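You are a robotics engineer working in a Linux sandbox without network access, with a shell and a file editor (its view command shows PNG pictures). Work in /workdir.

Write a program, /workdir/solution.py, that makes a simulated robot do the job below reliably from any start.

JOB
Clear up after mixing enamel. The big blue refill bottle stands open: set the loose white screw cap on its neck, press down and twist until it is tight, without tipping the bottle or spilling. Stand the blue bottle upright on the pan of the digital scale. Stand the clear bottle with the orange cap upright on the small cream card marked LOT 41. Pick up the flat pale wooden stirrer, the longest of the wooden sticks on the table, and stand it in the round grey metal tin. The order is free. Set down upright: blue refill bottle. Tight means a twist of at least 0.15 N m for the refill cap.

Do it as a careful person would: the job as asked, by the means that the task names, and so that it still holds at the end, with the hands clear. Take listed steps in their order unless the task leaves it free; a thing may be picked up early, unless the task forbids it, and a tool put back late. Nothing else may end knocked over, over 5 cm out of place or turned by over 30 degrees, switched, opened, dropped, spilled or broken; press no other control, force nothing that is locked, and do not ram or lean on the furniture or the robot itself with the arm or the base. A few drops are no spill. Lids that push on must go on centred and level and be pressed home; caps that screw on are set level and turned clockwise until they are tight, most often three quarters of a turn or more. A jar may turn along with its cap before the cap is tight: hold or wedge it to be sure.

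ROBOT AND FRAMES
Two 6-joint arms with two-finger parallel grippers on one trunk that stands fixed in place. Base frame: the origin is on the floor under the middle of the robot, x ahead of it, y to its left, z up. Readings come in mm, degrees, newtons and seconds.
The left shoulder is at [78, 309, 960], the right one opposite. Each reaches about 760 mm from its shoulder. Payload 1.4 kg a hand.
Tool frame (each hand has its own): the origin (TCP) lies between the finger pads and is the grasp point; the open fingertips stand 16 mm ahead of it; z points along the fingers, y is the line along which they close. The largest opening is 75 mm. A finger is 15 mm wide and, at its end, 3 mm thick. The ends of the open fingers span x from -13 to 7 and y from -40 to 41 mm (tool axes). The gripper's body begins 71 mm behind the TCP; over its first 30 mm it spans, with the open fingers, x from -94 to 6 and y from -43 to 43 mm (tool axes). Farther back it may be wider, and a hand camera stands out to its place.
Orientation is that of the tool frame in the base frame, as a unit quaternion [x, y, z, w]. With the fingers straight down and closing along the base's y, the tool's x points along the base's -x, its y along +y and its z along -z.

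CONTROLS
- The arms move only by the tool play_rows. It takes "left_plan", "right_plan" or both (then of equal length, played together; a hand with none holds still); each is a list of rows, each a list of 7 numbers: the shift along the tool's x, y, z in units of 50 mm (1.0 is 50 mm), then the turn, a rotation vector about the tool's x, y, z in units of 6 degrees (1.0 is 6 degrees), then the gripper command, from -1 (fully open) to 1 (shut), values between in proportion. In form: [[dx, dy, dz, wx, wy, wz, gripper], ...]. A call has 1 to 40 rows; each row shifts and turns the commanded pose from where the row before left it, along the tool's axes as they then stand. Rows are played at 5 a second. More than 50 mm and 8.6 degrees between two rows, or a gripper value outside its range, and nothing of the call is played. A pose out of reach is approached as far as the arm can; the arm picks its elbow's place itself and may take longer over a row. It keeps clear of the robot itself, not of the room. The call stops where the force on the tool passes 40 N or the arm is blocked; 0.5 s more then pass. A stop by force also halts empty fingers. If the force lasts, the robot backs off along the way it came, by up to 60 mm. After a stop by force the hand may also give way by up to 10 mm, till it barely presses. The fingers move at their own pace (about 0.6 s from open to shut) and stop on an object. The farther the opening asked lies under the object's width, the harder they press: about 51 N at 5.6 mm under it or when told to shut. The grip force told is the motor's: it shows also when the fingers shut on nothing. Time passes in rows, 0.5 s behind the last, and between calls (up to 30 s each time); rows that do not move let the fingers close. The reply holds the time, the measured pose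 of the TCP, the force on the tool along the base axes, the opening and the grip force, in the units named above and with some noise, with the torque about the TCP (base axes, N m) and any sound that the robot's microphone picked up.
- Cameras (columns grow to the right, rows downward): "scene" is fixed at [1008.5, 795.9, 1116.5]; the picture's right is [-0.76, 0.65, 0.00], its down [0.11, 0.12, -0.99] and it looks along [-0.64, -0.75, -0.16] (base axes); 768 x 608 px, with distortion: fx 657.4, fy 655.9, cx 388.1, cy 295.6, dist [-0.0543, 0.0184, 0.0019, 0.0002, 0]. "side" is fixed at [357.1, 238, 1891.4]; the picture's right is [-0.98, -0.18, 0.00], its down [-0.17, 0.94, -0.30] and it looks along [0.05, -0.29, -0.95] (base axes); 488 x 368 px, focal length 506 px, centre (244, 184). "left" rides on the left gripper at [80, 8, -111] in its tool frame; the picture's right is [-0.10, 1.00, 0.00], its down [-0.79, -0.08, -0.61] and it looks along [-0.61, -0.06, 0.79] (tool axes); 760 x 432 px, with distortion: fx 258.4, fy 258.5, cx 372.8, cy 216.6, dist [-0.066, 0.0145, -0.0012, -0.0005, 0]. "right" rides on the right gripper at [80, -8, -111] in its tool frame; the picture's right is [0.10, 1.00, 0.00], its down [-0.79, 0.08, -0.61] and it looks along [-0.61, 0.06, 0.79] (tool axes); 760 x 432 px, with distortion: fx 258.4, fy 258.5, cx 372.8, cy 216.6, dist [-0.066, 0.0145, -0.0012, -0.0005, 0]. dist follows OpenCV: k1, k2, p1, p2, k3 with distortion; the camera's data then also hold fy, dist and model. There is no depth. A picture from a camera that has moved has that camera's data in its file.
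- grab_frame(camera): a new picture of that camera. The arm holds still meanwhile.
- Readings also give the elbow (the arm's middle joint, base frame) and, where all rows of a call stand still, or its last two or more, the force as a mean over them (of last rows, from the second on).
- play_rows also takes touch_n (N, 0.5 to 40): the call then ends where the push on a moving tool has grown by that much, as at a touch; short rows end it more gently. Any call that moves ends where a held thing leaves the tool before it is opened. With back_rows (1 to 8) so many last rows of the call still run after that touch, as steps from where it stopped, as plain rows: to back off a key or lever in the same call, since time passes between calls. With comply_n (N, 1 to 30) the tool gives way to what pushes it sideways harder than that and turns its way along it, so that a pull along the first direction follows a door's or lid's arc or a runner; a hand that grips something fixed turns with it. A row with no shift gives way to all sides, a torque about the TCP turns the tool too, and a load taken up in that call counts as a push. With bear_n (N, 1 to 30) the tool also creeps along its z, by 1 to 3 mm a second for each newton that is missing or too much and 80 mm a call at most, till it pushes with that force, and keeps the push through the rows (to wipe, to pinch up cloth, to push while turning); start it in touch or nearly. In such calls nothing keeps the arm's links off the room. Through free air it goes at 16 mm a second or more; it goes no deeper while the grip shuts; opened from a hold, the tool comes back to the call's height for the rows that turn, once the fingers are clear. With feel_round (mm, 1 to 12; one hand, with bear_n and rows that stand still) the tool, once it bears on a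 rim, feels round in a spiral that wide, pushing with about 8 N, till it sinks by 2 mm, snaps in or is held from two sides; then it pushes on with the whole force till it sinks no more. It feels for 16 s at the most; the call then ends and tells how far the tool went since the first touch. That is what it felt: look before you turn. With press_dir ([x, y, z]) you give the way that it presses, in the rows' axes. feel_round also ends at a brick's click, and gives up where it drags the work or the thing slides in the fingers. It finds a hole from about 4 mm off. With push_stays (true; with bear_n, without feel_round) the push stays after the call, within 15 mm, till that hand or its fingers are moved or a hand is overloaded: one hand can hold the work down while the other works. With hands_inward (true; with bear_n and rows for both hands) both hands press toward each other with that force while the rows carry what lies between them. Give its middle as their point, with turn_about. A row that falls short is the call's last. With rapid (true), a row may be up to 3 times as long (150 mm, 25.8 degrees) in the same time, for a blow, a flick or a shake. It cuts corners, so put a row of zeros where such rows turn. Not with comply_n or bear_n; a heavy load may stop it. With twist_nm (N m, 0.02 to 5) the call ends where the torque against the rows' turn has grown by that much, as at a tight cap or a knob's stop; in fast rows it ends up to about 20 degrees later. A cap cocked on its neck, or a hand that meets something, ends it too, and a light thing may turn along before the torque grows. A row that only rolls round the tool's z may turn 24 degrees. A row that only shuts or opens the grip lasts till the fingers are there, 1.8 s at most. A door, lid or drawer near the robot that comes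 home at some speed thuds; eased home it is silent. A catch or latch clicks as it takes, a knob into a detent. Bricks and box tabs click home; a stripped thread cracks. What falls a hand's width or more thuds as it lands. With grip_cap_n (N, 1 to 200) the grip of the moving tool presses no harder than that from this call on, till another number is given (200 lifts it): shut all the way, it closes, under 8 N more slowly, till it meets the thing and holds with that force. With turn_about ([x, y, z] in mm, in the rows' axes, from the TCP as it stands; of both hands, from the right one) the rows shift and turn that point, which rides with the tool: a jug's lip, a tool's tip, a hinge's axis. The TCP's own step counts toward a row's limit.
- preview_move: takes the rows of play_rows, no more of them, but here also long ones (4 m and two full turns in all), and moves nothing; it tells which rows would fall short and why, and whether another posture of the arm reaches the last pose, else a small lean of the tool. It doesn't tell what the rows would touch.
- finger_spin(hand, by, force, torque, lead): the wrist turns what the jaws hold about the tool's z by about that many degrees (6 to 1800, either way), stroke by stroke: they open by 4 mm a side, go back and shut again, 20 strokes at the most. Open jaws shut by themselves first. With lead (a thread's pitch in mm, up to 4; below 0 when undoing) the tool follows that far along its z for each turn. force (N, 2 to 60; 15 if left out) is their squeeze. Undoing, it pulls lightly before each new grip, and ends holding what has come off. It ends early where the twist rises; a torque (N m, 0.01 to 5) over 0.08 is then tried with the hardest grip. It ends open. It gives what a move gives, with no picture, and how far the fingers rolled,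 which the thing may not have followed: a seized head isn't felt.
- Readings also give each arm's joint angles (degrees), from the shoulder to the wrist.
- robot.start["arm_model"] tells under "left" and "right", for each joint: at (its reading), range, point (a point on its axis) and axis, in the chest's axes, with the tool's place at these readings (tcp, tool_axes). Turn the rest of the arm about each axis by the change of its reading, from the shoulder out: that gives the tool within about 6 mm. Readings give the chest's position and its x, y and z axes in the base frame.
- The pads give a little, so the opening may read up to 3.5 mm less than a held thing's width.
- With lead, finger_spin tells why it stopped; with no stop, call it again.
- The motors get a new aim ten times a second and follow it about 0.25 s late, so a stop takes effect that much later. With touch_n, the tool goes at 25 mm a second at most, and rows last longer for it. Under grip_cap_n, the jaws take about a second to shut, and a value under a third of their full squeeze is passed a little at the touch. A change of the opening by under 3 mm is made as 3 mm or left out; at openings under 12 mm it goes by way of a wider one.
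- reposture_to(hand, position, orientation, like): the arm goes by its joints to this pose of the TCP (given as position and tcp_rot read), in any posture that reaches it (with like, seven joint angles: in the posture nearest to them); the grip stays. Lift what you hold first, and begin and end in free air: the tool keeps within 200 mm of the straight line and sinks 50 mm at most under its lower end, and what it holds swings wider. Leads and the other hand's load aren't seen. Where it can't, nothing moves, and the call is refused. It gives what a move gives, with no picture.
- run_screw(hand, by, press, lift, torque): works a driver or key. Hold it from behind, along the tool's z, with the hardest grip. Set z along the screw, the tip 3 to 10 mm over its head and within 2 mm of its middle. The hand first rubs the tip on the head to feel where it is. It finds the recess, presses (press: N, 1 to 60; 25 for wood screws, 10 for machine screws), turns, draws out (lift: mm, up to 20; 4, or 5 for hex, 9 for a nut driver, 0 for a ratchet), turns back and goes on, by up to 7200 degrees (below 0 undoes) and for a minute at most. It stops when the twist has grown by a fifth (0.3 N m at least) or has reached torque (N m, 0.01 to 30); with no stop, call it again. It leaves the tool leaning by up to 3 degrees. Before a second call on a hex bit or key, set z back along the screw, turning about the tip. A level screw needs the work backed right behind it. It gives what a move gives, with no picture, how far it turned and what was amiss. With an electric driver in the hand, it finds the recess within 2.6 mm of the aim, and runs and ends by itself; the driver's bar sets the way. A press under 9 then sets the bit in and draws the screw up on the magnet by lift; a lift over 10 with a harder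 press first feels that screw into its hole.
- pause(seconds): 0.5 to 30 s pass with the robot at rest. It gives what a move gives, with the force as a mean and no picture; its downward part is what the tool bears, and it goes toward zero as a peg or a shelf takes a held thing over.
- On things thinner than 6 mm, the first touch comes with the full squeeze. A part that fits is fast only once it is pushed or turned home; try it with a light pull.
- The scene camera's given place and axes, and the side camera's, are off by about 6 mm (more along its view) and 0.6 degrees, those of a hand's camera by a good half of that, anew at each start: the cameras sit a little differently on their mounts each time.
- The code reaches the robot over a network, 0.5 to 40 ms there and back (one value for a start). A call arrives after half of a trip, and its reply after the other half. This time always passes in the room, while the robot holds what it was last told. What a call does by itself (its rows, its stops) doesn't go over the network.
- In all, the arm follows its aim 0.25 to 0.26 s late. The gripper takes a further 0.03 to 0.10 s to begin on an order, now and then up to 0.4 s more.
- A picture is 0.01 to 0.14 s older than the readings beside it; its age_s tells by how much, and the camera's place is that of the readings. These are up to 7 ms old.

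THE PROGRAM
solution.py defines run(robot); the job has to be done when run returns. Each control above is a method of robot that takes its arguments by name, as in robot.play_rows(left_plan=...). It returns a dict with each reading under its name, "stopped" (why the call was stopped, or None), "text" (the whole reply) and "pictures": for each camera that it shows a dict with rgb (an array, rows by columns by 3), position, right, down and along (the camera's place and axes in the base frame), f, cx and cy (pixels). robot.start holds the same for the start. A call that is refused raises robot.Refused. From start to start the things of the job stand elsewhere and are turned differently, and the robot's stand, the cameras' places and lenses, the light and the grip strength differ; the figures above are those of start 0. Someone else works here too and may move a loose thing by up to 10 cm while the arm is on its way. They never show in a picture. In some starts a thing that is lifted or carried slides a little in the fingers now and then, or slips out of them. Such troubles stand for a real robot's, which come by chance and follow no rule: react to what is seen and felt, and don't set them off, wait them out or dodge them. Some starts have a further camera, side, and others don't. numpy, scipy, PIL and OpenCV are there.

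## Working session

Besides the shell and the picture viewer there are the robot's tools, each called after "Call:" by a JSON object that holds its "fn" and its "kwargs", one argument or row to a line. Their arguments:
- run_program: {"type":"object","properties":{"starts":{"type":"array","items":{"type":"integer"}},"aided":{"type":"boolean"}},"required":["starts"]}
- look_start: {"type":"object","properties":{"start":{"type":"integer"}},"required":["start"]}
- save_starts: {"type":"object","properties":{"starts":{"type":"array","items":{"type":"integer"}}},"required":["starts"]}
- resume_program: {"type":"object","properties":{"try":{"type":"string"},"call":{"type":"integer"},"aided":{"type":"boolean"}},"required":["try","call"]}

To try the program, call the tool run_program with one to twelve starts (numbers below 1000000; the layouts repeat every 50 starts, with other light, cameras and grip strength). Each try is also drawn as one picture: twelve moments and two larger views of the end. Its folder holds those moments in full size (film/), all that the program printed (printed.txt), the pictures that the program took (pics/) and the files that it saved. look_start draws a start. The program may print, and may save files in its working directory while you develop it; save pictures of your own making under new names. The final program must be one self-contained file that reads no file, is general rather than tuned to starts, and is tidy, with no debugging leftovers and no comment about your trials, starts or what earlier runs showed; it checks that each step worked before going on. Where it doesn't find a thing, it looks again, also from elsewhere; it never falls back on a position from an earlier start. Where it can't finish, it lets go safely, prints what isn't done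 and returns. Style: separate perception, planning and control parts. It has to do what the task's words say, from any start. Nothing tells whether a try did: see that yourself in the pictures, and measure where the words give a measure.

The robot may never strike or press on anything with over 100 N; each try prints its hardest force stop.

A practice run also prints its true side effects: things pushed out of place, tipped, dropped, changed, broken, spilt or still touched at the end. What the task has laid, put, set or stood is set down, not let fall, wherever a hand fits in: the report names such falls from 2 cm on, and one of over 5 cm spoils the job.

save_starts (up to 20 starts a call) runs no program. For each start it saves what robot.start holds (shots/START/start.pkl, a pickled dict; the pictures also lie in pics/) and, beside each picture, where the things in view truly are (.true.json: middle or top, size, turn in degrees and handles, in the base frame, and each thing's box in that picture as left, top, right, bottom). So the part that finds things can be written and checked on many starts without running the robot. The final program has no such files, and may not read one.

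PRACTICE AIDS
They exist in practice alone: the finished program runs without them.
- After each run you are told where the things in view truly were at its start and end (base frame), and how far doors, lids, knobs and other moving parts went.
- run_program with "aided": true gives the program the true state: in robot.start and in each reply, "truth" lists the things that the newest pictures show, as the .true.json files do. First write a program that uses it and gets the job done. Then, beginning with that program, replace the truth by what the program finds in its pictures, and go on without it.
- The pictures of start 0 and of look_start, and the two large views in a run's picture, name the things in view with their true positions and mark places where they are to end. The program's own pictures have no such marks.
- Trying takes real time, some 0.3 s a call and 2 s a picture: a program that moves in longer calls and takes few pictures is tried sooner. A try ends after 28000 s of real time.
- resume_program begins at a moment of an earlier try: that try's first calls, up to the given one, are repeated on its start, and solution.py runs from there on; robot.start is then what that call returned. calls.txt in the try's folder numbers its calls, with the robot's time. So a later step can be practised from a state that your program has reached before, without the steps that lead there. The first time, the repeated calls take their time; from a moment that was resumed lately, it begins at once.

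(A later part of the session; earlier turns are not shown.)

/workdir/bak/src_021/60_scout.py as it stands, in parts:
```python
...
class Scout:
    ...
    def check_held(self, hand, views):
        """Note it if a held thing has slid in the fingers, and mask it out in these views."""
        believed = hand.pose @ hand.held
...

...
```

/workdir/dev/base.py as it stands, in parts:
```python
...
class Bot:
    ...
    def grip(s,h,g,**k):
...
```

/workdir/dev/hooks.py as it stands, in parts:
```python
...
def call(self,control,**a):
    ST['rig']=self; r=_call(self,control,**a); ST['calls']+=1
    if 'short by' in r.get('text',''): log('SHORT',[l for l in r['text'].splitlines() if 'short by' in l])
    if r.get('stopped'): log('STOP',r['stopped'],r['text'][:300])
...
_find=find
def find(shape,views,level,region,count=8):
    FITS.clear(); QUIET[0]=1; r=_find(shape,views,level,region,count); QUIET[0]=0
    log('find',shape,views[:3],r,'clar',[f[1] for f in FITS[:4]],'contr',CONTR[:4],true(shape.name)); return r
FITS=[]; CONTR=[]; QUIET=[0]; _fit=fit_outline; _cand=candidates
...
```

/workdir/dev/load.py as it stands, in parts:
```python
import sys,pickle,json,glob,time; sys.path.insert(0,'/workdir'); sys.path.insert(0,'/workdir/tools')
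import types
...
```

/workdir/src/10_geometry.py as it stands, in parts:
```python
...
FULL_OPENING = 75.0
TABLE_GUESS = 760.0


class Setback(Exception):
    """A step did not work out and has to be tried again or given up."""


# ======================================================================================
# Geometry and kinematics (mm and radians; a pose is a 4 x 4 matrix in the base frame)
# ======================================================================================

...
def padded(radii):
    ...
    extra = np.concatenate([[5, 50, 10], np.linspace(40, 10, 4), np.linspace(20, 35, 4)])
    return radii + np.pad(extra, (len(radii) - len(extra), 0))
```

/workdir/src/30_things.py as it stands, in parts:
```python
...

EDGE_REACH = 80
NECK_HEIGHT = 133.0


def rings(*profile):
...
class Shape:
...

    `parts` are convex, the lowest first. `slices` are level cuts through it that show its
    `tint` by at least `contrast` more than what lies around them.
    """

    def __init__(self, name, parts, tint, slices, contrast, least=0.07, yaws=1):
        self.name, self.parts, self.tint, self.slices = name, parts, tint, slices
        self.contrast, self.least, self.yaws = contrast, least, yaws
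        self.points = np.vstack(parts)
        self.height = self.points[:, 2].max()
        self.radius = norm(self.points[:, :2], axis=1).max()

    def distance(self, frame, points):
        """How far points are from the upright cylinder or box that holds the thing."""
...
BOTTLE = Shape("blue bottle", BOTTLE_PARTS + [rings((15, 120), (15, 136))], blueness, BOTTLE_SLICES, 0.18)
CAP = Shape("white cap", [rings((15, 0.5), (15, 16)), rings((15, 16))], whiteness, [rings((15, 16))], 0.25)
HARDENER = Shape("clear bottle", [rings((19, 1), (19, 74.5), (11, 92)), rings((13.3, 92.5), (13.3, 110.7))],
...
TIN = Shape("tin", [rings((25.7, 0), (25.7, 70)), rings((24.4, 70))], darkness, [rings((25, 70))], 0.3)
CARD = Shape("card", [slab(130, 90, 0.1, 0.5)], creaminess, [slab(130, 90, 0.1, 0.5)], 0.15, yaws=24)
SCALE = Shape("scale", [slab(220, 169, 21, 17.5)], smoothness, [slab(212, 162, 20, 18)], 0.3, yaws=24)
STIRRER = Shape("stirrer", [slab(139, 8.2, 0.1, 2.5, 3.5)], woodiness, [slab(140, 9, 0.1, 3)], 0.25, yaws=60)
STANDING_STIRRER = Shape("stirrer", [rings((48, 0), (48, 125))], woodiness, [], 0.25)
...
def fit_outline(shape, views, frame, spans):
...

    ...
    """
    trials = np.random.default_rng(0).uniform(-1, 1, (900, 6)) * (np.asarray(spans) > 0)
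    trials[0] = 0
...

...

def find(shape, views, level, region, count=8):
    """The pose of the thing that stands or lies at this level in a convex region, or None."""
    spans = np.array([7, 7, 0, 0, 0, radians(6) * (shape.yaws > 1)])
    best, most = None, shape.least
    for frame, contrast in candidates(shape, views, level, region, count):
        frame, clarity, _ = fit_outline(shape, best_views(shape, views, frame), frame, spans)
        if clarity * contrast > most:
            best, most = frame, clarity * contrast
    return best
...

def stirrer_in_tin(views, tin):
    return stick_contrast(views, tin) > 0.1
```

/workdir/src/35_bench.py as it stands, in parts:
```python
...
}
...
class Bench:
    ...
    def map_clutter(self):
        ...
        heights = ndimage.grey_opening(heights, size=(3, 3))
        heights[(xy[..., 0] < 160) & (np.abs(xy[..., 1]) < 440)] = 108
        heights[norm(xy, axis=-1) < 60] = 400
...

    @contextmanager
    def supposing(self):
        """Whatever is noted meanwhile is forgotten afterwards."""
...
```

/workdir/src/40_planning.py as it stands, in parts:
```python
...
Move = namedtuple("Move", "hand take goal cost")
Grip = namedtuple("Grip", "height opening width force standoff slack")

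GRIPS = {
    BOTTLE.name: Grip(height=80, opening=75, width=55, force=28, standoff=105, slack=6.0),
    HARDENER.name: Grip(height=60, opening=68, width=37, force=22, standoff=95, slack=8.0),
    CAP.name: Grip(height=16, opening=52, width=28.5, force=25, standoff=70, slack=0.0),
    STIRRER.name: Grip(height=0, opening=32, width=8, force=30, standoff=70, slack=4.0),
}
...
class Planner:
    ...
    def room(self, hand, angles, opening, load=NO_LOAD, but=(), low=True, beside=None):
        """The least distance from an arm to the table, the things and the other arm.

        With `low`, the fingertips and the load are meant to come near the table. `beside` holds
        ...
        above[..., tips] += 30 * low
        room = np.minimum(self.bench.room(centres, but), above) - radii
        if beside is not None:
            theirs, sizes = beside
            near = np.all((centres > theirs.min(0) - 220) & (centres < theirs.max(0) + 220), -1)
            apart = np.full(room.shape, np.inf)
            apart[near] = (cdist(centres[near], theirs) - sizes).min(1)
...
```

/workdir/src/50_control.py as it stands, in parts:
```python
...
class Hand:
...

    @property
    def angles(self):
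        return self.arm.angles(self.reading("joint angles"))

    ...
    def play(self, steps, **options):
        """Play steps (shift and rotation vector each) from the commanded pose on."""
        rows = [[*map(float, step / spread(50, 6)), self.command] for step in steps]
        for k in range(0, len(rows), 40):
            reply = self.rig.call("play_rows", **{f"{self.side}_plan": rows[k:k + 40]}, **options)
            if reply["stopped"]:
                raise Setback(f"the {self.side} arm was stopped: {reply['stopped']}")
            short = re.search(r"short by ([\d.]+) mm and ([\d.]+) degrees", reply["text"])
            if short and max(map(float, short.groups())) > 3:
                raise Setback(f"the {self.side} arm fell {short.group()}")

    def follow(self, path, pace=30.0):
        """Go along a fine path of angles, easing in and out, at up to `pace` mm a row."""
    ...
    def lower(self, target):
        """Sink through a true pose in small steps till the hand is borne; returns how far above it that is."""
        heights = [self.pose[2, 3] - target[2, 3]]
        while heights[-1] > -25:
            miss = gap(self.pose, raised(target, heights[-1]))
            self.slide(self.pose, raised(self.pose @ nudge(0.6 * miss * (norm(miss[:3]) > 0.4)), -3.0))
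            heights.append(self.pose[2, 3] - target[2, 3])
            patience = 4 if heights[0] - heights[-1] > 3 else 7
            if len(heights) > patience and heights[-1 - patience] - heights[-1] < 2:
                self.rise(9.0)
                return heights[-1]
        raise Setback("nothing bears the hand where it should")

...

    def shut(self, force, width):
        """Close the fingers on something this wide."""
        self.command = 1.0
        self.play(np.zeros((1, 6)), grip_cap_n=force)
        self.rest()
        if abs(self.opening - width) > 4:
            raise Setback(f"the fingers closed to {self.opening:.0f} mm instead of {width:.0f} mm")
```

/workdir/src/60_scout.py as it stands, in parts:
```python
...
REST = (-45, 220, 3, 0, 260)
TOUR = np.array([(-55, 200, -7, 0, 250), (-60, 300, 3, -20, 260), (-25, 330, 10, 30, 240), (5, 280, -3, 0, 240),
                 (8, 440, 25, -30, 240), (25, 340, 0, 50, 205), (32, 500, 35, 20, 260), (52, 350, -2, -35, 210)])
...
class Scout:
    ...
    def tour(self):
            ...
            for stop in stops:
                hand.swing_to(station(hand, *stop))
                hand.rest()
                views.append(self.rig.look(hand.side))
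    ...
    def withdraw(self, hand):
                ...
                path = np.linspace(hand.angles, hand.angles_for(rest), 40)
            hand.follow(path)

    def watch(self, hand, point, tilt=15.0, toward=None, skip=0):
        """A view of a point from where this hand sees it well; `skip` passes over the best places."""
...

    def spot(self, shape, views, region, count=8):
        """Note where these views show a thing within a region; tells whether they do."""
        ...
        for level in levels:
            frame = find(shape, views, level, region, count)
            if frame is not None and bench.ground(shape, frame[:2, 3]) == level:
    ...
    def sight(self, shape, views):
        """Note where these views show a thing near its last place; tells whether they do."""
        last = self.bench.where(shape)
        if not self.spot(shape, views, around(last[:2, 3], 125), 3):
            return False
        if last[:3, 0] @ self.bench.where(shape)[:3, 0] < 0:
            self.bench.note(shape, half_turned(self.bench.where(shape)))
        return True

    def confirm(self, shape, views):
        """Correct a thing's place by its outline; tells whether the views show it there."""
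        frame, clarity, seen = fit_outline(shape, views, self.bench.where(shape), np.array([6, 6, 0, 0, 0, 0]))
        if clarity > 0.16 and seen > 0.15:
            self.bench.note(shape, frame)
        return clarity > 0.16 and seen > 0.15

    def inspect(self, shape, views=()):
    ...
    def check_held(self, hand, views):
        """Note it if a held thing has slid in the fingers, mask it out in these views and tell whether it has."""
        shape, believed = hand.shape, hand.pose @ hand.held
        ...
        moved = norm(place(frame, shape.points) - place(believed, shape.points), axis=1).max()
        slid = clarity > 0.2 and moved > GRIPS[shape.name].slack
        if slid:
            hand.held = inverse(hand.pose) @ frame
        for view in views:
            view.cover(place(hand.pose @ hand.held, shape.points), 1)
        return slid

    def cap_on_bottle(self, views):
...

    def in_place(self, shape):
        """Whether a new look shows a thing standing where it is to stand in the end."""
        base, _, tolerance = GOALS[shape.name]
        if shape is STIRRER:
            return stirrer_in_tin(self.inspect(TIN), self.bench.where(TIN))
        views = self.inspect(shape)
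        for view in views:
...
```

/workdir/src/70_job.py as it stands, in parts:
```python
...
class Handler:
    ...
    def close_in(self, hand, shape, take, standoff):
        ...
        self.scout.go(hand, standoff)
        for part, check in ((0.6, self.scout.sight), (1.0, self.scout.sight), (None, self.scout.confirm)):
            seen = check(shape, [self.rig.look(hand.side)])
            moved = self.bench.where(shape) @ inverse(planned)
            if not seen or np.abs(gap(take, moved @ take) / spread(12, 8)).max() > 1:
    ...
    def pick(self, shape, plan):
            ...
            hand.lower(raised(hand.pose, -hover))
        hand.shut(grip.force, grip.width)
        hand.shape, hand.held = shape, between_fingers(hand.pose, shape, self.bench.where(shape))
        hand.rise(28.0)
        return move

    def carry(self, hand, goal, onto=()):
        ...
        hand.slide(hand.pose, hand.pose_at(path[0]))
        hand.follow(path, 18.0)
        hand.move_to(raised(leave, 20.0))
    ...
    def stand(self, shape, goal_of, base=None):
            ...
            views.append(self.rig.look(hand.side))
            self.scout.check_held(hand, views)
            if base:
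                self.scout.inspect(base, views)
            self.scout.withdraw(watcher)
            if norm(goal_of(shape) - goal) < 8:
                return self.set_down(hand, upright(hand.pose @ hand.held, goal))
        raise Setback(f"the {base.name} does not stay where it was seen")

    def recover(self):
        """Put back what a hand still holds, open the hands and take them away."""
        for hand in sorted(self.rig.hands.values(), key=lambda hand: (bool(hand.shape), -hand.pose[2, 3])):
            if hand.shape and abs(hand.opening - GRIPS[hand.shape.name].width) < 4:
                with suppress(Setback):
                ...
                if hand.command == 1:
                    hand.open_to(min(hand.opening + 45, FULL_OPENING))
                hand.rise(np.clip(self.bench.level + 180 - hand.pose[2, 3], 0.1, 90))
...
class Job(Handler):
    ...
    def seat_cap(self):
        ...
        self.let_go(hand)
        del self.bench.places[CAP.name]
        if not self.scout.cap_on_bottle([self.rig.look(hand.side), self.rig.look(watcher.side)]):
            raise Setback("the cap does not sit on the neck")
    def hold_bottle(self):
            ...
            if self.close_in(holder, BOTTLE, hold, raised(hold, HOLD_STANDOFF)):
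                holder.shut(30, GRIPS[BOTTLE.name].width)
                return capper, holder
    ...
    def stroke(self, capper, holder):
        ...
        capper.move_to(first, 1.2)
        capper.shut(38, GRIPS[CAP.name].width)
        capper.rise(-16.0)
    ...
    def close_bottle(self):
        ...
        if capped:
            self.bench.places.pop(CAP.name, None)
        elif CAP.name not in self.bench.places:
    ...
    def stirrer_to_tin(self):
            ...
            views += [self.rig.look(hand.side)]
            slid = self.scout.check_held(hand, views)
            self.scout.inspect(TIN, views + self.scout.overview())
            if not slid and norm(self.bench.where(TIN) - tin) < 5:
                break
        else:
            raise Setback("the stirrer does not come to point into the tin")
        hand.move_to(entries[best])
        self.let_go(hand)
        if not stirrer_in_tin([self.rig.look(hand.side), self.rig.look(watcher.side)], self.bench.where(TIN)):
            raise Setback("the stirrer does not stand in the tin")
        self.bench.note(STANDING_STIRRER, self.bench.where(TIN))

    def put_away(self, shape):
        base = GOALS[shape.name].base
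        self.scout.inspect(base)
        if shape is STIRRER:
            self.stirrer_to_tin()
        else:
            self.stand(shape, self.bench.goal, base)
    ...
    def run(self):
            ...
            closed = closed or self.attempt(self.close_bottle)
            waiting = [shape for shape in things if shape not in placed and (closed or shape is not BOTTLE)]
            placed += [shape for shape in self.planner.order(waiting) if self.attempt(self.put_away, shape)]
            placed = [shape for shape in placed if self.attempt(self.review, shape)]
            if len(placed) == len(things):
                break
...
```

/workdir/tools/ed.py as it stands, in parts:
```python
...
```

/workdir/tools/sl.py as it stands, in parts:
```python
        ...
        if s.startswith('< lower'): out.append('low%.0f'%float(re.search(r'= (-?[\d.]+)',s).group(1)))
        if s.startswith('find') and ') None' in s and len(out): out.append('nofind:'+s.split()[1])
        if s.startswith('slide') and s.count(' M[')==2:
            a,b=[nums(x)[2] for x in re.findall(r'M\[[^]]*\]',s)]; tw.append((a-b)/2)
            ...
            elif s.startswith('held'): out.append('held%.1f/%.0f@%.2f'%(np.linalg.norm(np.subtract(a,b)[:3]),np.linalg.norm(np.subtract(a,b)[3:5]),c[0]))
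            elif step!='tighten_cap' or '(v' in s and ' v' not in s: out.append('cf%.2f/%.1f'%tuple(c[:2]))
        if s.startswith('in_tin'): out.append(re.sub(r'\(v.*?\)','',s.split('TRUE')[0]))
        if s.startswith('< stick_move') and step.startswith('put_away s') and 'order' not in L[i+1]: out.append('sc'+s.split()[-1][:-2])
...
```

```bash
cd /workdir && cp -r src bak/src_026 && cat > /tmp/e.py <<'E'
import sys; sys.path.insert(0,'/workdir/tools')
from ed import edit
edit('src/00_head.py',
('''    """A step did not work out and has to be tried again or given up."""
''','''    """A step did not work out and has to be tried again or given up."""


class Shortfall(Setback):
    """An arm stayed short of a pose that it was told to take."""
''')) if 'class Setback' in open('src/00_head.py').read() else edit('src/10_geometry.py',
('''    """A step did not work out and has to be tried again or given up."""
''','''    """A step did not work out and has to be tried again or given up."""


class Shortfall(Setback):
    """An arm stayed short of a pose that it was told to take."""
'''))
edit('src/30_things.py',
('''        self.radius = norm(self.points[:, :2], axis=1).max()
''','''        self.radius = norm(self.points[:, :2], axis=1).max()
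        self.spans = np.array([7, 7, 0, 0, 0, radians(6) * (yaws > 1)])
'''),
('''    trials = np.random.default_rng(0).uniform(-1, 1, (900, 6))''','''    if not views:
        return frame, 0.0, 0.0
    trials = np.random.default_rng(0).uniform(-1, 1, (900, 6))'''),
('''def find(shape, views, level, region, count=8):
    """The pose of the thing that stands or lies at this level in a convex region, or None."""
    spans = np.array([7, 7, 0, 0, 0, radians(6) * (shape.yaws > 1)])
    best, most = None, shape.least
    for frame, contrast in candidates(shape, views, level, region, count):
        frame, clarity, _ = fit_outline(shape, best_views(shape, views, frame), frame, spans)
        if clarity * contrast > most:
''','''def fit_standing(shape, views, frame):
    return fit_outline(shape, best_views(shape, views, frame), frame, shape.spans)


def find(shape, views, level, region, count=8, least_clarity=0.0):
    """The pose of the thing that stands or lies at this level in a convex region, or None."""
    best, most = None, LEAST_LIKENESS
    for frame, contrast in candidates(shape, views, level, region, count):
        frame, clarity, _ = fit_standing(shape, views, frame)
        if clarity * contrast > most and clarity > least_clarity:
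'''),
('''EDGE_REACH = 80
''','''EDGE_REACH = 80
LEAST_LIKENESS = 0.07
CLEAR = 0.2
'''),
('contrast, least=0.07, yaws=1):','contrast, yaws=1):'),
('self.contrast, self.least, self.yaws = contrast, least, yaws','self.contrast, self.yaws = contrast, yaws'))
edit('src/35_bench.py',
('heights[(xy[..., 0] < 160) & (np.abs(xy[..., 1]) < 440)] = 108','heights[(xy[..., 0] < 172) & (np.abs(xy[..., 1]) < 440)] = 120'))
edit('src/40_planning.py',
('"height opening width force standoff slack")','"height opening widths force standoff slack")'),
('opening=75, width=55,','opening=75, widths=(52, 59),'),
('opening=68, width=37,','opening=68, widths=(33.5, 41),'),
('opening=52, width=28.5,','opening=52, widths=(25, 33),'),
('opening=32, width=8,','opening=32, widths=(2, 12),'),
('''        room = np.minimum(self.bench.room(centres, but), above) - radii
''','''        room = np.minimum(self.bench.room(centres, but), above) - radii
        own = centres[..., :-LINK_BALLS, :] - hand.arm.base
        to_shoulder = np.maximum(norm(own[..., :2], axis=-1) - 80, own[..., 2] - 45) - radii[:-LINK_BALLS]
        room[..., :-LINK_BALLS] = np.minimum(room[..., :-LINK_BALLS], to_shoulder)
'''),
('''        """The least distance from an arm to the table, the things and the other arm.
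''','''        """The least distance from an arm to the table, the things, its own shoulder and the other arm.
'''))
edit('src/10_geometry.py',
('''TABLE_GUESS = 760.0
''','''TABLE_GUESS = 760.0
LINK_BALLS = 11
'''),
('(len(radii) - len(extra), 0))','(len(radii) - LINK_BALLS, 0))'))
edit('src/50_control.py',
('''    @property
    def load(self):
''','''    def grips(self, shape):
        """Whether the fingers stand as far apart as they do on this thing."""
        least, most = GRIPS[shape.name].widths
        return least < self.opening < most

    @property
    def load(self):
'''),
('''        """Play steps (shift and rotation vector each) from the commanded pose on."""
        rows = [[*map(float, step / spread(50, 6)), self.command] for step in steps]
        for k in range(0, len(rows), 40):
            reply = self.rig.call("play_rows", **{f"{self.side}_plan": rows[k:k + 40]}, **options)
''','''        """Play steps (shift and rotation vector each) from the commanded pose on.

        The grip on a bottle is checked after each step: one that has slipped down must not be dragged over.
        """
        rows = [[*map(float, step / spread(50, 6)), self.command] for step in steps]
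        batch = 1 if self.shape in (OPEN_BOTTLE, BOTTLE, HARDENER) else 40
        for k in range(0, len(rows), batch):
            reply = self.rig.call("play_rows", **{f"{self.side}_plan": rows[k:k + batch]}, **options)
            if self.shape and not self.grips(self.shape):
                raise Setback(f"the {self.shape.name} has slipped out of the fingers")
'''),
('raise Setback(f"the {self.side} arm fell {short.group()}")','raise Shortfall(f"the {self.side} arm fell {short.group()}")'),
('''        heights = [self.pose[2, 3] - target[2, 3]]
        while heights[-1] > -25:
            miss = gap(self.pose, raised(target, heights[-1]))
            self.slide(self.pose, raised(self.pose @ nudge(0.6 * miss * (norm(miss[:3]) > 0.4)), -3.0))
            heights.append(self.pose[2, 3] - target[2, 3])
            patience = 4 if heights[0] - heights[-1] > 3 else 7
            if len(heights) > patience and heights[-1 - patience] - heights[-1] < 2:
                self.rise(9.0)
                return heights[-1]
''','''        lowest, stalled, free_force = np.inf, 0, 0.0
        while (height := self.pose[2, 3] - target[2, 3]) > -25:
            force = self.reading("wrist_force")[2]
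            if height < lowest - 1.8:
                lowest, stalled, free_force = height, 0, force
            elif stalled >= 12 or (stalled >= 4 and force > max(free_force, 1) + 4):
                self.rise(3.0 * (stalled - 1))
                return height
            miss = gap(self.pose, raised(target, height))
            self.slide(self.pose, raised(self.pose @ nudge(0.6 * miss * (norm(miss[:3]) > 0.4)), -3.0))
            stalled += 1
'''),
('''    def shut(self, force, width):
        """Close the fingers on something this wide."""
''','''    def shut(self, shape, force):
        """Close the fingers on a thing."""
'''),
('''        if abs(self.opening - width) > 4:
            raise Setback(f"the fingers closed to {self.opening:.0f} mm instead of {width:.0f} mm")''',
'''        if not self.grips(shape):
            raise Setback(f"the fingers missed the {shape.name}")'''))
edit('src/60_scout.py',
('TOUR = np.array([(-55, 200, -7, 0, 250),','TOUR = np.array([(-55, 200, -3, 0, 250),'),
('''                hand.swing_to(station(hand, *stop))
''','''                with suppress(Shortfall):
                    hand.swing_to(station(hand, *stop))
'''),
('''        hand.follow(path)
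        hand.rest()
''','''        with suppress(Shortfall):
            hand.follow(path)
        hand.rest()
'''),
('def spot(self, shape, views, region, count=8):','def spot(self, shape, views, region, count=8, least_clarity=0.0):'),
('find(shape, views, level, region, count)','find(shape, views, level, region, count, least_clarity)'),
('''        """Note where these views show a thing near its last place; tells whether they do."""
        last = self.bench.where(shape)
        if not self.spot(shape, views, around(last[:2, 3], 125), 3):
            return False
        if last[:3, 0] @ self.bench.where(shape)[:3, 0] < 0:
            self.bench.note(shape, half_turned(self.bench.where(shape)))
        return True

    def confirm(self, shape, views):
        """Correct a thing's place by its outline; tells whether the views show it there."""
        frame, clarity, seen = fit_outline(shape, views, self.bench.where(shape), np.array([6, 6, 0, 0, 0, 0]))
        if clarity > 0.16 and seen > 0.15:
            self.bench.note(shape, frame)
        return clarity > 0.16 and seen > 0.15
''','''        """Note where these views show a thing, at its last place or, more clearly, near it; tells whether they do."""
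        last = self.bench.where(shape)
        frame, clarity, seen = fit_standing(shape, views, last)
        stayed = clarity > CLEAR and seen > 0.4
        if self.spot(shape, views, around(last[:2, 3], 125), 3, clarity + 0.05 if stayed else CLEAR):
            frame = self.bench.where(shape)
        elif not stayed:
            return False
        self.bench.note(shape, half_turned(frame) if last[:3, 0] @ frame[:3, 0] < 0 else frame)
        return True
'''),
('''        """Note it if a held thing has slid in the fingers, mask it out in these views and tell whether it has."""''',
 '''        """Note it if a held thing has slid in the fingers, and mask it out in these views."""'''),
('''        slid = clarity > 0.2 and moved > GRIPS[shape.name].slack
        if slid:
''','''        if clarity > CLEAR and moved > GRIPS[shape.name].slack:
'''),
('''        return slid
''',''))
edit('src/70_job.py',
('''        for part, check in ((0.6, self.scout.sight), (1.0, self.scout.sight), (None, self.scout.confirm)):
            seen = check(shape, [self.rig.look(hand.side)])
''','''        for part in (0.6, 1.0, None):
            seen = self.scout.sight(shape, [self.rig.look(hand.side)])
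'''),
('hand.shut(grip.force, grip.width)','hand.shut(shape, grip.force)'),
('        hand.rise(28.0)\n','        hand.move_to(raised(hand.pose, 20.0), 4.0)\n'),
('hand.follow(path, 18.0)','hand.follow(path, 13.0)'),
('if hand.shape and abs(hand.opening - GRIPS[hand.shape.name].width) < 4:','if hand.shape and hand.grips(hand.shape):'),
('hand.open_to(min(hand.opening + 45, FULL_OPENING))','hand.open_to(FULL_OPENING if hand.opening > 15 else TWIST_OPENING)'),
('holder.shut(30, GRIPS[BOTTLE.name].width)','holder.shut(BOTTLE, 30)'),
('capper.shut(38, GRIPS[CAP.name].width)','capper.shut(CAP, 38)'),
('''            slid = self.scout.check_held(hand, views)
            self.scout.inspect(TIN, views + self.scout.overview())
            if not slid and norm(self.bench.where(TIN) - tin) < 5:
                break
        else:
            raise Setback("the stirrer does not come to point into the tin")
''','''            self.scout.check_held(hand, views)
            self.scout.inspect(TIN, views + self.scout.overview())
            entries, above, costs = self.planner.stick_entries(hand, hand.held)
            if np.isfinite(costs[best]) and np.abs(gap(hand.pose, above[best]) / spread(16, 10)).max() < 1:
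                break
        else:
            raise Setback("the stirrer does not come to point into the tin")
        hand.move_to(above[best])
'''))
edit('dev/hooks.py',
('''def find(shape,views,level,region,count=8):
    FITS.clear(); QUIET[0]=1; r=_find(shape,views,level,region,count); QUIET[0]=0
    log('find',shape,views[:3],r,'clar',[f[1] for f in FITS[:4]],'contr',CONTR[:4],true(shape.name)); return r''',
'''def find(shape,views,level,region,count=8,least=0.0):
    FITS.clear(); QUIET[0]=1; r=_find(shape,views,level,region,count,least); QUIET[0]=0
    if r is not None or not least: log('find',shape,views[:3],r,'clar',[f[1] for f in FITS[:4]],'contr',CONTR[:4],true(shape.name))
    return r
_sight=Scout.sight
def sight(self,shape,views):
    last=self.bench.where(shape); r=_sight(self,shape,views); now=self.bench.where(shape)
    if not r: log('UNSEEN',shape,views[:3],true(shape.name))
    elif norm(now[:3,3]-last[:3,3])>8: log('SHIFTED',shape,views[:3],norm(now[:3,3]-last[:3,3]),now,true(shape.name))
    return r
Scout.sight=sight
_play=Hand.play
def play(self,steps,**o):
    self.zs=[]; ST['hand']=self
    try: _play(self,steps,**o)
    finally:
        if len(self.zs)>6: log('carried',self.side,' '.join('%.0f'%z for z in self.zs))
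Hand.play=play'''),
("""    if 'short by' in r.get""","""    h=ST.get('hand')
    if h and h.shape and control=='play_rows': h.zs.append((h.pose@h.held)[2,3]-self.calibration.table)
    if 'short by' in r.get"""))
edit('tools/sl.py',
("""        if s.startswith('find') and ') None' in s and len(out): out.append('nofind:'+s.split()[1])
""","""        if s.startswith(('UNSEEN','SHIFTED')): out.append(re.sub(r' (bottle|cap)','',s.split('<')[0].split('TRUE')[0]).strip())
"""),
("""            elif step!='tighten_cap' or '(v' in s and ' v' not in s: out.append('cf%.2f/%.1f'%tuple(c[:2]))
""","""            elif c[0]<0.24 and step!='tighten_cap': out.append('cf%.2f/%.1f'%tuple(c[:2]))
"""))
E
python3 /tmp/e.py && ./build.sh dev/hooks.py && python3 -c "import ast;ast.parse(open('solution.py').read())" && grep -n "\.width\|confirm\|\.least" src/*.py; cat build.sh; python3 --version
```

```text
src/50_control.py:72:        least, most = GRIPS[shape.name].widths
#!/bin/bash
# build.sh [extra files...]  -> solution.py
cd /workdir; python3 - "$@" <<'P'
import glob,sys
parts=[open(f).read().strip('\n') for f in sorted(glob.glob('src/*.py'))+sys.argv[1:]]
open('solution.py','w').write('\n\n\n'.join(parts)+'\n')
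P
python3 -c "import ast;ast.parse(open('/workdir/solution.py').read())"
Python 3.13.15
```

```bash
cd /workdir && cat > dev/absent.py <<'E'
import sys,re; sys.path.insert(0,'/workdir/dev')
from rv import *
import load
for n in SURVEYED:
    try: views,cal=survey_of(n)
    except Exception as e: print(n,e); continue
    level=cal['table'] if isinstance(cal,dict) else 760
    b=Bench(views,level,[[60,300],[60,-300]]); out=[]
    for sh in (SCALE,OPEN_BOTTLE,CAP,HARDENER,TIN,CARD,STIRRER):
        R=[]
        for f,c in candidates(sh,views,level,b.top,12):
            g,cl,seen=fit_standing(sh,views,f); R.append((cl*c,cl,c,g))
        R.sort(key=lambda r:-r[0]); top=R[0]
        oth=[r for r in R[1:] if norm(r[3][:2,3]-top[3][:2,3])>sh.radius*1.2+10]
        out.append('%s %.2f(%.2f) %s'%(sh.name[:5],top[0],top[1],'%.2f(%.2f)'%oth[0][:2] if oth else '-'))
    print(n,' | '.join(out),flush=True)
E
python3 dev/absent.py
```

```text
0 scale 0.25(0.33) 0.02(0.05) | blue  0.20(0.42) - | white 0.31(0.46) 0.06(0.18) | clear 0.20(0.29) - | tin 0.43(0.46) 0.02(0.05) | card 0.33(0.56) 0.11(0.26) | stirr 0.22(0.34) 0.09(0.24)
1 scale 0.30(0.41) 0.04(0.10) | blue  0.20(0.44) - | white 0.38(0.49) 0.08(0.22) | clear 0.18(0.26) - | tin 0.51(0.50) 0.07(0.13) | card 0.38(0.50) 0.08(0.14) | stirr 0.38(0.44) 0.05(0.21)
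3 scale 0.25(0.35) 0.03(0.07) | blue  0.17(0.37) - | white 0.22(0.33) 0.11(0.26) | clear 0.21(0.31) - | tin 0.42(0.43) 0.04(0.09) | card 0.32(0.56) 0.08(0.14) | stirr 0.35(0.43) 0.06(0.12)
5 scale 0.28(0.40) 0.01(0.02) | blue  0.19(0.39) 0.01(0.03) | white 0.38(0.50) 0.09(0.22) | clear 0.20(0.29) - | tin 0.46(0.47) 0.05(0.17) | card 0.25(0.49) 0.08(0.19) | stirr 0.21(0.41) 0.07(0.26)
6 scale 0.28(0.39) 0.02(0.06) | blue  0.21(0.38) - | white 0.20(0.37) 0.09(0.24) | clear 0.24(0.39) - | tin 0.50(0.50) 0.03(0.10) | card 0.27(0.52) 0.11(0.27) | stirr 0.32(0.41) 0.09(0.16)
8 scale 0.27(0.37) 0.02(0.05) | blue  0.18(0.38) - | white 0.38(0.50) 0.09(0.23) | clear 0.22(0.35) - | tin 0.52(0.52) 0.02(0.06) | card 0.32(0.54) 0.09(0.25) | stirr 0.26(0.44) 0.04(0.14)
13 scale 0.27(0.37) 0.01(0.03) | blue  0.19(0.41) - | white 0.37(0.49) 0.09(0.23) | clear 0.22(0.33) 0.02(0.04) | tin 0.37(0.46) 0.02(0.04) | card 0.21(0.49) 0.08(0.20) | stirr 0.23(0.35) 0.05(0.18)
14 scale 0.32(0.45) 0.01(0.03) | blue  0.18(0.34) - | white 0.36(0.47) 0.09(0.24) | clear 0.23(0.31) - | tin 0.41(0.47) 0.01(0.05) | card 0.31(0.54) 0.08(0.20) | stirr 0.22(0.37) 0.08(0.29)
20 scale 0.29(0.42) 0.01(0.03) | blue  0.17(0.40) - | white 0.32(0.46) 0.09(0.22) | clear 0.24(0.36) - | tin 0.45(0.46) 0.06(0.14) | card 0.26(0.42) 0.07(0.18) | stirr 0.25(0.37) 0.05(0.20)
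26 scale 0.27(0.38) 0.01(0.03) | blue  0.20(0.40) - | white 0.37(0.49) 0.10(0.24) | clear 0.21(0.31) - | tin 0.46(0.48) 0.05(0.14) | card 0.26(0.50) 0.09(0.22) | stirr 0.27(0.36) 0.06(0.20)
29 scale 0.34(0.50) 0.04(0.09) | blue  0.21(0.43) - | white 0.33(0.47) 0.10(0.24) | clear 0.30(0.39) - | tin 0.50(0.52) 0.08(0.10) | card 0.31(0.52) 0.15(0.22) | stirr 0.40(0.45) 0.13(0.34)
30 scale 0.29(0.39) 0.01(0.03) | blue  0.22(0.39) - | white 0.29(0.47) 0.08(0.21) | clear 0.27(0.35) - | tin 0.48(0.50) 0.02(0.05) | card 0.25(0.52) 0.09(0.21) | stirr 0.34(0.43) 0.14(0.22)
47 scale 0.24(0.33) 0.03(0.07) | blue  0.18(0.37) - | white 0.31(0.47) 0.07(0.21) | clear 0.24(0.38) - | tin 0.38(0.47) 0.02(0.04) | card 0.23(0.45) 0.10(0.26) | stirr 0.28(0.42) 0.08(0.28)
```

```bash
cd /workdir && cat > /tmp/e.py <<'E'
import sys; sys.path.insert(0,'/workdir/tools')
from ed import edit
edit('src/30_things.py',
('LEAST_LIKENESS = 0.07\n',''),
('contrast, yaws=1):','contrast, likeness=0.08, yaws=1):'),
('self.contrast, self.yaws = contrast, yaws','self.contrast, self.likeness, self.yaws = contrast, likeness, yaws'),
('None, LEAST_LIKENESS','None, shape.likeness'),
('''    `tint` by at least `contrast` more than what lies around them.
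''','''    `tint` by at least `contrast` more than what lies around them. That contrast, times the
    clarity of the outline, has to reach `likeness`. It is looked for at so many `yaws`.
'''),
('[rings((15, 16))], 0.25)','[rings((15, 16))], 0.25, 0.135)'),
('0.15, yaws=24)','0.15, 0.16, yaws=24)'),
('0.25, yaws=60)','0.25, 0.16, yaws=60)'))
edit('src/60_scout.py',
('''        if shape is STIRRER:
            return stirrer_in_tin(self.inspect(TIN), self.bench.where(TIN))
''','''        if shape is STIRRER:
            return self.stirrer_stands(self.inspect(TIN))
'''),
('''    def in_place(self, shape):
''','''    def stirrer_stands(self, views):
        """Note whether these views show the stirrer standing in the tin, and tell it."""
        stands = stick_contrast(views, self.bench.where(TIN)) > 0.1
        if stands:
            self.bench.note(STANDING_STIRRER, self.bench.where(TIN))
        elif self.bench.places.get(STIRRER.name, [None])[0] is STANDING_STIRRER:
            self.bench.forget(STIRRER)
        return stands

    def in_place(self, shape):
'''))
edit('src/30_things.py',
('''

def stirrer_in_tin(views, tin):
    return stick_contrast(views, tin) > 0.1''',''))
edit('src/35_bench.py',
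('''    @contextmanager
''','''    def forget(self, shape):
        self.places.pop(shape.name, None)

    @contextmanager
'''))
edit('src/70_job.py',
('        del self.bench.places[CAP.name]\n','        self.bench.forget(CAP)\n'),
('self.bench.places.pop(CAP.name, None)','self.bench.forget(CAP)'),
('''        if not stirrer_in_tin([self.rig.look(hand.side), self.rig.look(watcher.side)], self.bench.where(TIN)):
            raise Setback("the stirrer does not stand in the tin")
        self.bench.note(STANDING_STIRRER, self.bench.where(TIN))
''','''        self.bench.note(STANDING_STIRRER, self.bench.where(TIN))
        if not self.scout.stirrer_stands([self.rig.look(hand.side), self.rig.look(watcher.side)]):
            raise Setback("the stirrer does not stand in the tin")
'''),
('''        base = GOALS[shape.name].base
        self.scout.inspect(base)
''','''        base = GOALS[shape.name].base
        if shape.name not in self.bench.places:
            self.scout.inspect(shape)
        self.scout.inspect(base)
'''),
('''            waiting = [shape for shape in things if shape not in placed and (closed or shape is not BOTTLE)]
            placed += [shape for shape in self.planner.order(waiting) if self.attempt(self.put_away, shape)]
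            placed = [shape for shape in placed if self.attempt(self.review, shape)]
''','''            due = [shape for shape in things if closed or shape is not BOTTLE]
            for shape in self.planner.order([shape for shape in due if shape not in placed]):
                self.attempt(self.put_away, shape)
            placed = [shape for shape in due if self.attempt(self.review, shape)]
'''))
E
python3 /tmp/e.py && ./build.sh dev/hooks.py && grep -n stirrer_in_tin solution.py
```

```text
(no output)
```

Call:
{"fn": "run_program", "kwargs": {
  "starts": [8,6,47,20,35],
  "aided": true
}}

```text
start 8: the program ran to its end; ended at 576 s after 473 calls; force stops 0; side effects: none; picture: runs/027_start8/film.png
truly, at the start (base frame, mm): blue refill bottle middle [601.0, 202.0, 826.0], turned 14.0 degrees; digital scale pan top [562.0, 30.0, 778.0], turned 90.0 degrees; hardener bottle middle [353.0, -152.0, 814.0], turned -58.0 degrees; lot card middle [390.0, -20.0, 760.0], turned 158.0 degrees; wooden stirrer middle [570.0, -280.0, 762.0], turned 90.0 degrees; stick tin middle [705.0, -135.0, 795.0], turned -72.0 degrees; bottle cap middle [353.0, -152.0, 864.0], turned -58.0 degrees; refill cap middle [540.0, 240.0, 768.0], turned 90.0 degrees; digital scale middle [580.0, 30.0, 769.0], turned 90.0 degrees
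truly, at the end (base frame, mm): blue refill bottle middle [554.0, 34.0, 844.0], turned -9.0 degrees; digital scale pan top [562.0, 30.0, 778.0], turned 90.0 degrees; hardener bottle middle [390.0, -18.0, 815.0], turned -44.0 degrees; lot card middle [390.0, -20.0, 760.0], turned 158.0 degrees; wooden stirrer middle [720.0, -143.0, 825.0], turned -119.0 degrees; stick tin middle [705.0, -135.0, 795.0], turned -72.0 degrees; bottle cap middle [615.0, 430.0, 852.0], turned 90.0 degrees; black enamel bottle middle [615.0, 430.0, 808.0], turned 90.0 degrees
truly, parts that move: digital scale tare button slides from 0 (shut) to 2 (open) mm: -0 at the start, -0 to -0 on the way, -0 at the end; spray button slides from 0 (shut) to 5 (open) mm: -0 at the start, -0 to -0 on the way, -0 at the end
The job is done.

start 6: the program ran to its end; ended at 739 s after 638 calls; force stops 0; side effects: none; picture: runs/027_start6/film.png
truly, at the start (base frame, mm): blue refill bottle middle [478.0, 317.0, 826.0], turned 16.0 degrees; digital scale pan top [612.0, 80.0, 778.0], turned 90.0 degrees; hardener bottle middle [608.0, -99.0, 814.0], turned -122.0 degrees; lot card middle [413.0, -58.0, 760.0], turned 146.0 degrees; wooden stirrer middle [620.0, -230.0, 762.0], turned 90.0 degrees; stick tin middle [720.0, -123.0, 795.0], turned 29.0 degrees; bottle cap middle [608.0, -99.0, 864.0], turned -122.0 degrees
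truly, at the end (base frame, mm): blue refill bottle middle [600.0, 86.0, 844.0], turned -7.0 degrees; digital scale pan top [612.0, 80.0, 778.0], turned 90.0 degrees; hardener bottle middle [413.0, -57.0, 815.0], turned -107.0 degrees; lot card middle [413.0, -58.0, 760.0], turned 146.0 degrees; wooden stirrer middle [564.0, -250.0, 762.0], turned 30.0 degrees; stick tin middle [720.0, -123.0, 795.0], turned 29.0 degrees
truly, parts that move: digital scale tare button slides from 0 (shut) to 2 (open) mm: -0 at the start, -0 to -0 on the way, -0 at the end; spray button slides from 0 (shut) to 5 (open) mm: -0 at the start, -0 to -0 on the way, -0 at the end
Setback: the stirrer does not stay where it was seen.
The job is done.

start 47: the program ran to its end; ended at 683 s after 584 calls; force stops 0; side effects: none; picture: runs/027_start47/film.png
truly, at the start (base frame, mm): blue refill bottle middle [438.0, 244.0, 826.0], turned 140.0 degrees; digital scale pan top [662.0, 30.0, 778.0], turned 90.0 degrees; hardener bottle middle [415.0, -102.0, 814.0], turned -114.0 degrees; lot card middle [510.0, -60.0, 760.0], turned -180.0 degrees; wooden stirrer middle [670.0, -280.0, 762.0], turned 90.0 degrees; stick tin middle [741.0, -229.0, 795.0], turned -113.0 degrees; bottle cap middle [415.0, -102.0, 864.0], turned -114.0 degrees
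truly, at the end (base frame, mm): blue refill bottle middle [646.0, 39.0, 844.0], turned 122.0 degrees; digital scale pan top [662.0, 30.0, 778.0], turned 90.0 degrees; hardener bottle middle [462.0, 26.0, 815.0], turned -103.0 degrees; lot card middle [461.0, 23.0, 760.0], turned 180.0 degrees; wooden stirrer middle [753.0, -218.0, 825.0], turned -49.0 degrees; stick tin middle [741.0, -229.0, 795.0], turned -113.0 degrees
truly, parts that move: digital scale tare button slides from 0 (shut) to 2 (open) mm: -0 at the start, -0 to -0 on the way, -0 at the end; spray button slides from 0 (shut) to 5 (open) mm: -0 at the start, -0 to -0 on the way, -0 at the end
The job is done.

start 20: the program ran to its end; ended at 500 s after 402 calls; force stops 0; side effects: none; picture: runs/027_start20/film.png
truly, at the start (base frame, mm): blue refill bottle middle [388.0, -81.0, 826.0], turned -45.0 degrees; digital scale pan top [454.0, -341.0, 778.0], turned 45.0 degrees; hardener bottle middle [228.0, -468.0, 814.0], turned -52.0 degrees; lot card middle [231.0, -243.0, 760.0], turned -54.0 degrees; wooden stirrer middle [240.0, -566.0, 762.0], turned 45.0 degrees; stick tin middle [394.0, -574.0, 795.0], turned -111.0 degrees; bottle cap middle [228.0, -468.0, 864.0], turned -52.0 degrees; digital scale middle [467.0, -354.0, 769.0], turned 45.0 degrees; digital scale tare button middle [566.0, -376.0, 779.0], slid to -0.0 (shut 0.0, open 2.0); cigarette butt middle [271.0, -683.0, 767.0], turned -65.0 degrees; refill cap middle [587.0, -177.0, 768.0], turned 45.0 degrees; lump of char middle [287.0, -705.0, 767.0], turned 45.0 degrees; black ashtray middle [295.0, -724.0, 774.0], turned 44.0 degrees; lump of char middle [301.0, -724.0, 766.0], turned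 85.0 degrees
truly, at the end (base frame, mm): blue refill bottle middle [454.0, -341.0, 844.0], turned -85.0 degrees; digital scale pan top [454.0, -341.0, 778.0], turned 45.0 degrees; hardener bottle middle [231.0, -242.0, 815.0], turned -32.0 degrees; lot card middle [231.0, -243.0, 760.0], turned -54.0 degrees; wooden stirrer middle [384.0, -587.0, 825.0], turned 134.0 degrees; stick tin middle [394.0, -574.0, 795.0], turned -111.0 degrees; bottle cap middle [231.0, -242.0, 865.0], turned -32.0 degrees; refill cap middle [454.0, -341.0, 906.0], turned 115.0 degrees; cigarette butt middle [271.0, -683.0, 767.0], turned -65.0 degrees; lump of char middle [287.0, -705.0, 767.0], turned 45.0 degrees; digital scale middle [467.0, -354.0, 769.0], turned 45.0 degrees; black ashtray middle [295.0, -724.0, 774.0], turned 44.0 degrees; lump of char middle [301.0, -724.0, 766.0], turned 85.0 degrees; twisted foil scrap middle [290.0, -733.0, 768.0], turned 45.0 degrees; twisted foil scrap middle [278.0, -749.0, 769.0], turned 45.0 degrees; twisted foil scrap middle [296.0, -769.0, 768.0], turned 45.0 degrees
truly, parts that move: digital scale tare button slides from 0 (shut) to 2 (open) mm: -0 at the start, -0 to -0 on the way, -0 at the end; spray button slides from 0 (shut) to 5 (open) mm: -0 at the start, -0 to -0 on the way, -0 at the end
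The job is done.

start 35: the program ran to its end; ended at 657 s after 576 calls; force stops 0; side effects: none; picture: runs/027_start35/film.png
truly, at the start (base frame, mm): blue refill bottle middle [431.0, 231.0, 826.0], turned 168.0 degrees; digital scale pan top [612.0, -20.0, 778.0], turned 90.0 degrees; hardener bottle middle [605.0, -226.0, 814.0], turned -77.0 degrees; lot card middle [421.0, -103.0, 760.0], turned -9.0 degrees; wooden stirrer middle [620.0, -330.0, 762.0], turned 90.0 degrees; stick tin middle [740.0, -257.0, 795.0], turned 78.0 degrees; bottle cap middle [605.0, -226.0, 864.0], turned -77.0 degrees; refill cap middle [590.0, 190.0, 768.0], turned 90.0 degrees; digital scale middle [630.0, -20.0, 769.0], turned 90.0 degrees
truly, at the end (base frame, mm): blue refill bottle middle [605.0, -27.0, 844.0], turned 129.0 degrees; digital scale pan top [612.0, -20.0, 778.0], turned 90.0 degrees; hardener bottle middle [425.0, -98.0, 815.0], turned -56.0 degrees; lot card middle [421.0, -103.0, 760.0], turned -9.0 degrees; wooden stirrer middle [753.0, -267.0, 824.0], turned -128.0 degrees; stick tin middle [740.0, -257.0, 795.0], turned 78.0 degrees; bottle cap middle [425.0, -98.0, 865.0], turned -56.0 degrees
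truly, parts that move: digital scale tare button slides from 0 (shut) to 2 (open) mm: -0 at the start, -0 to -0 on the way, -0 at the end; spray button slides from 0 (shut) to 5 (open) mm: -0 at the start, -0 to -0 on the way, -0 at the end
The job is done.
```

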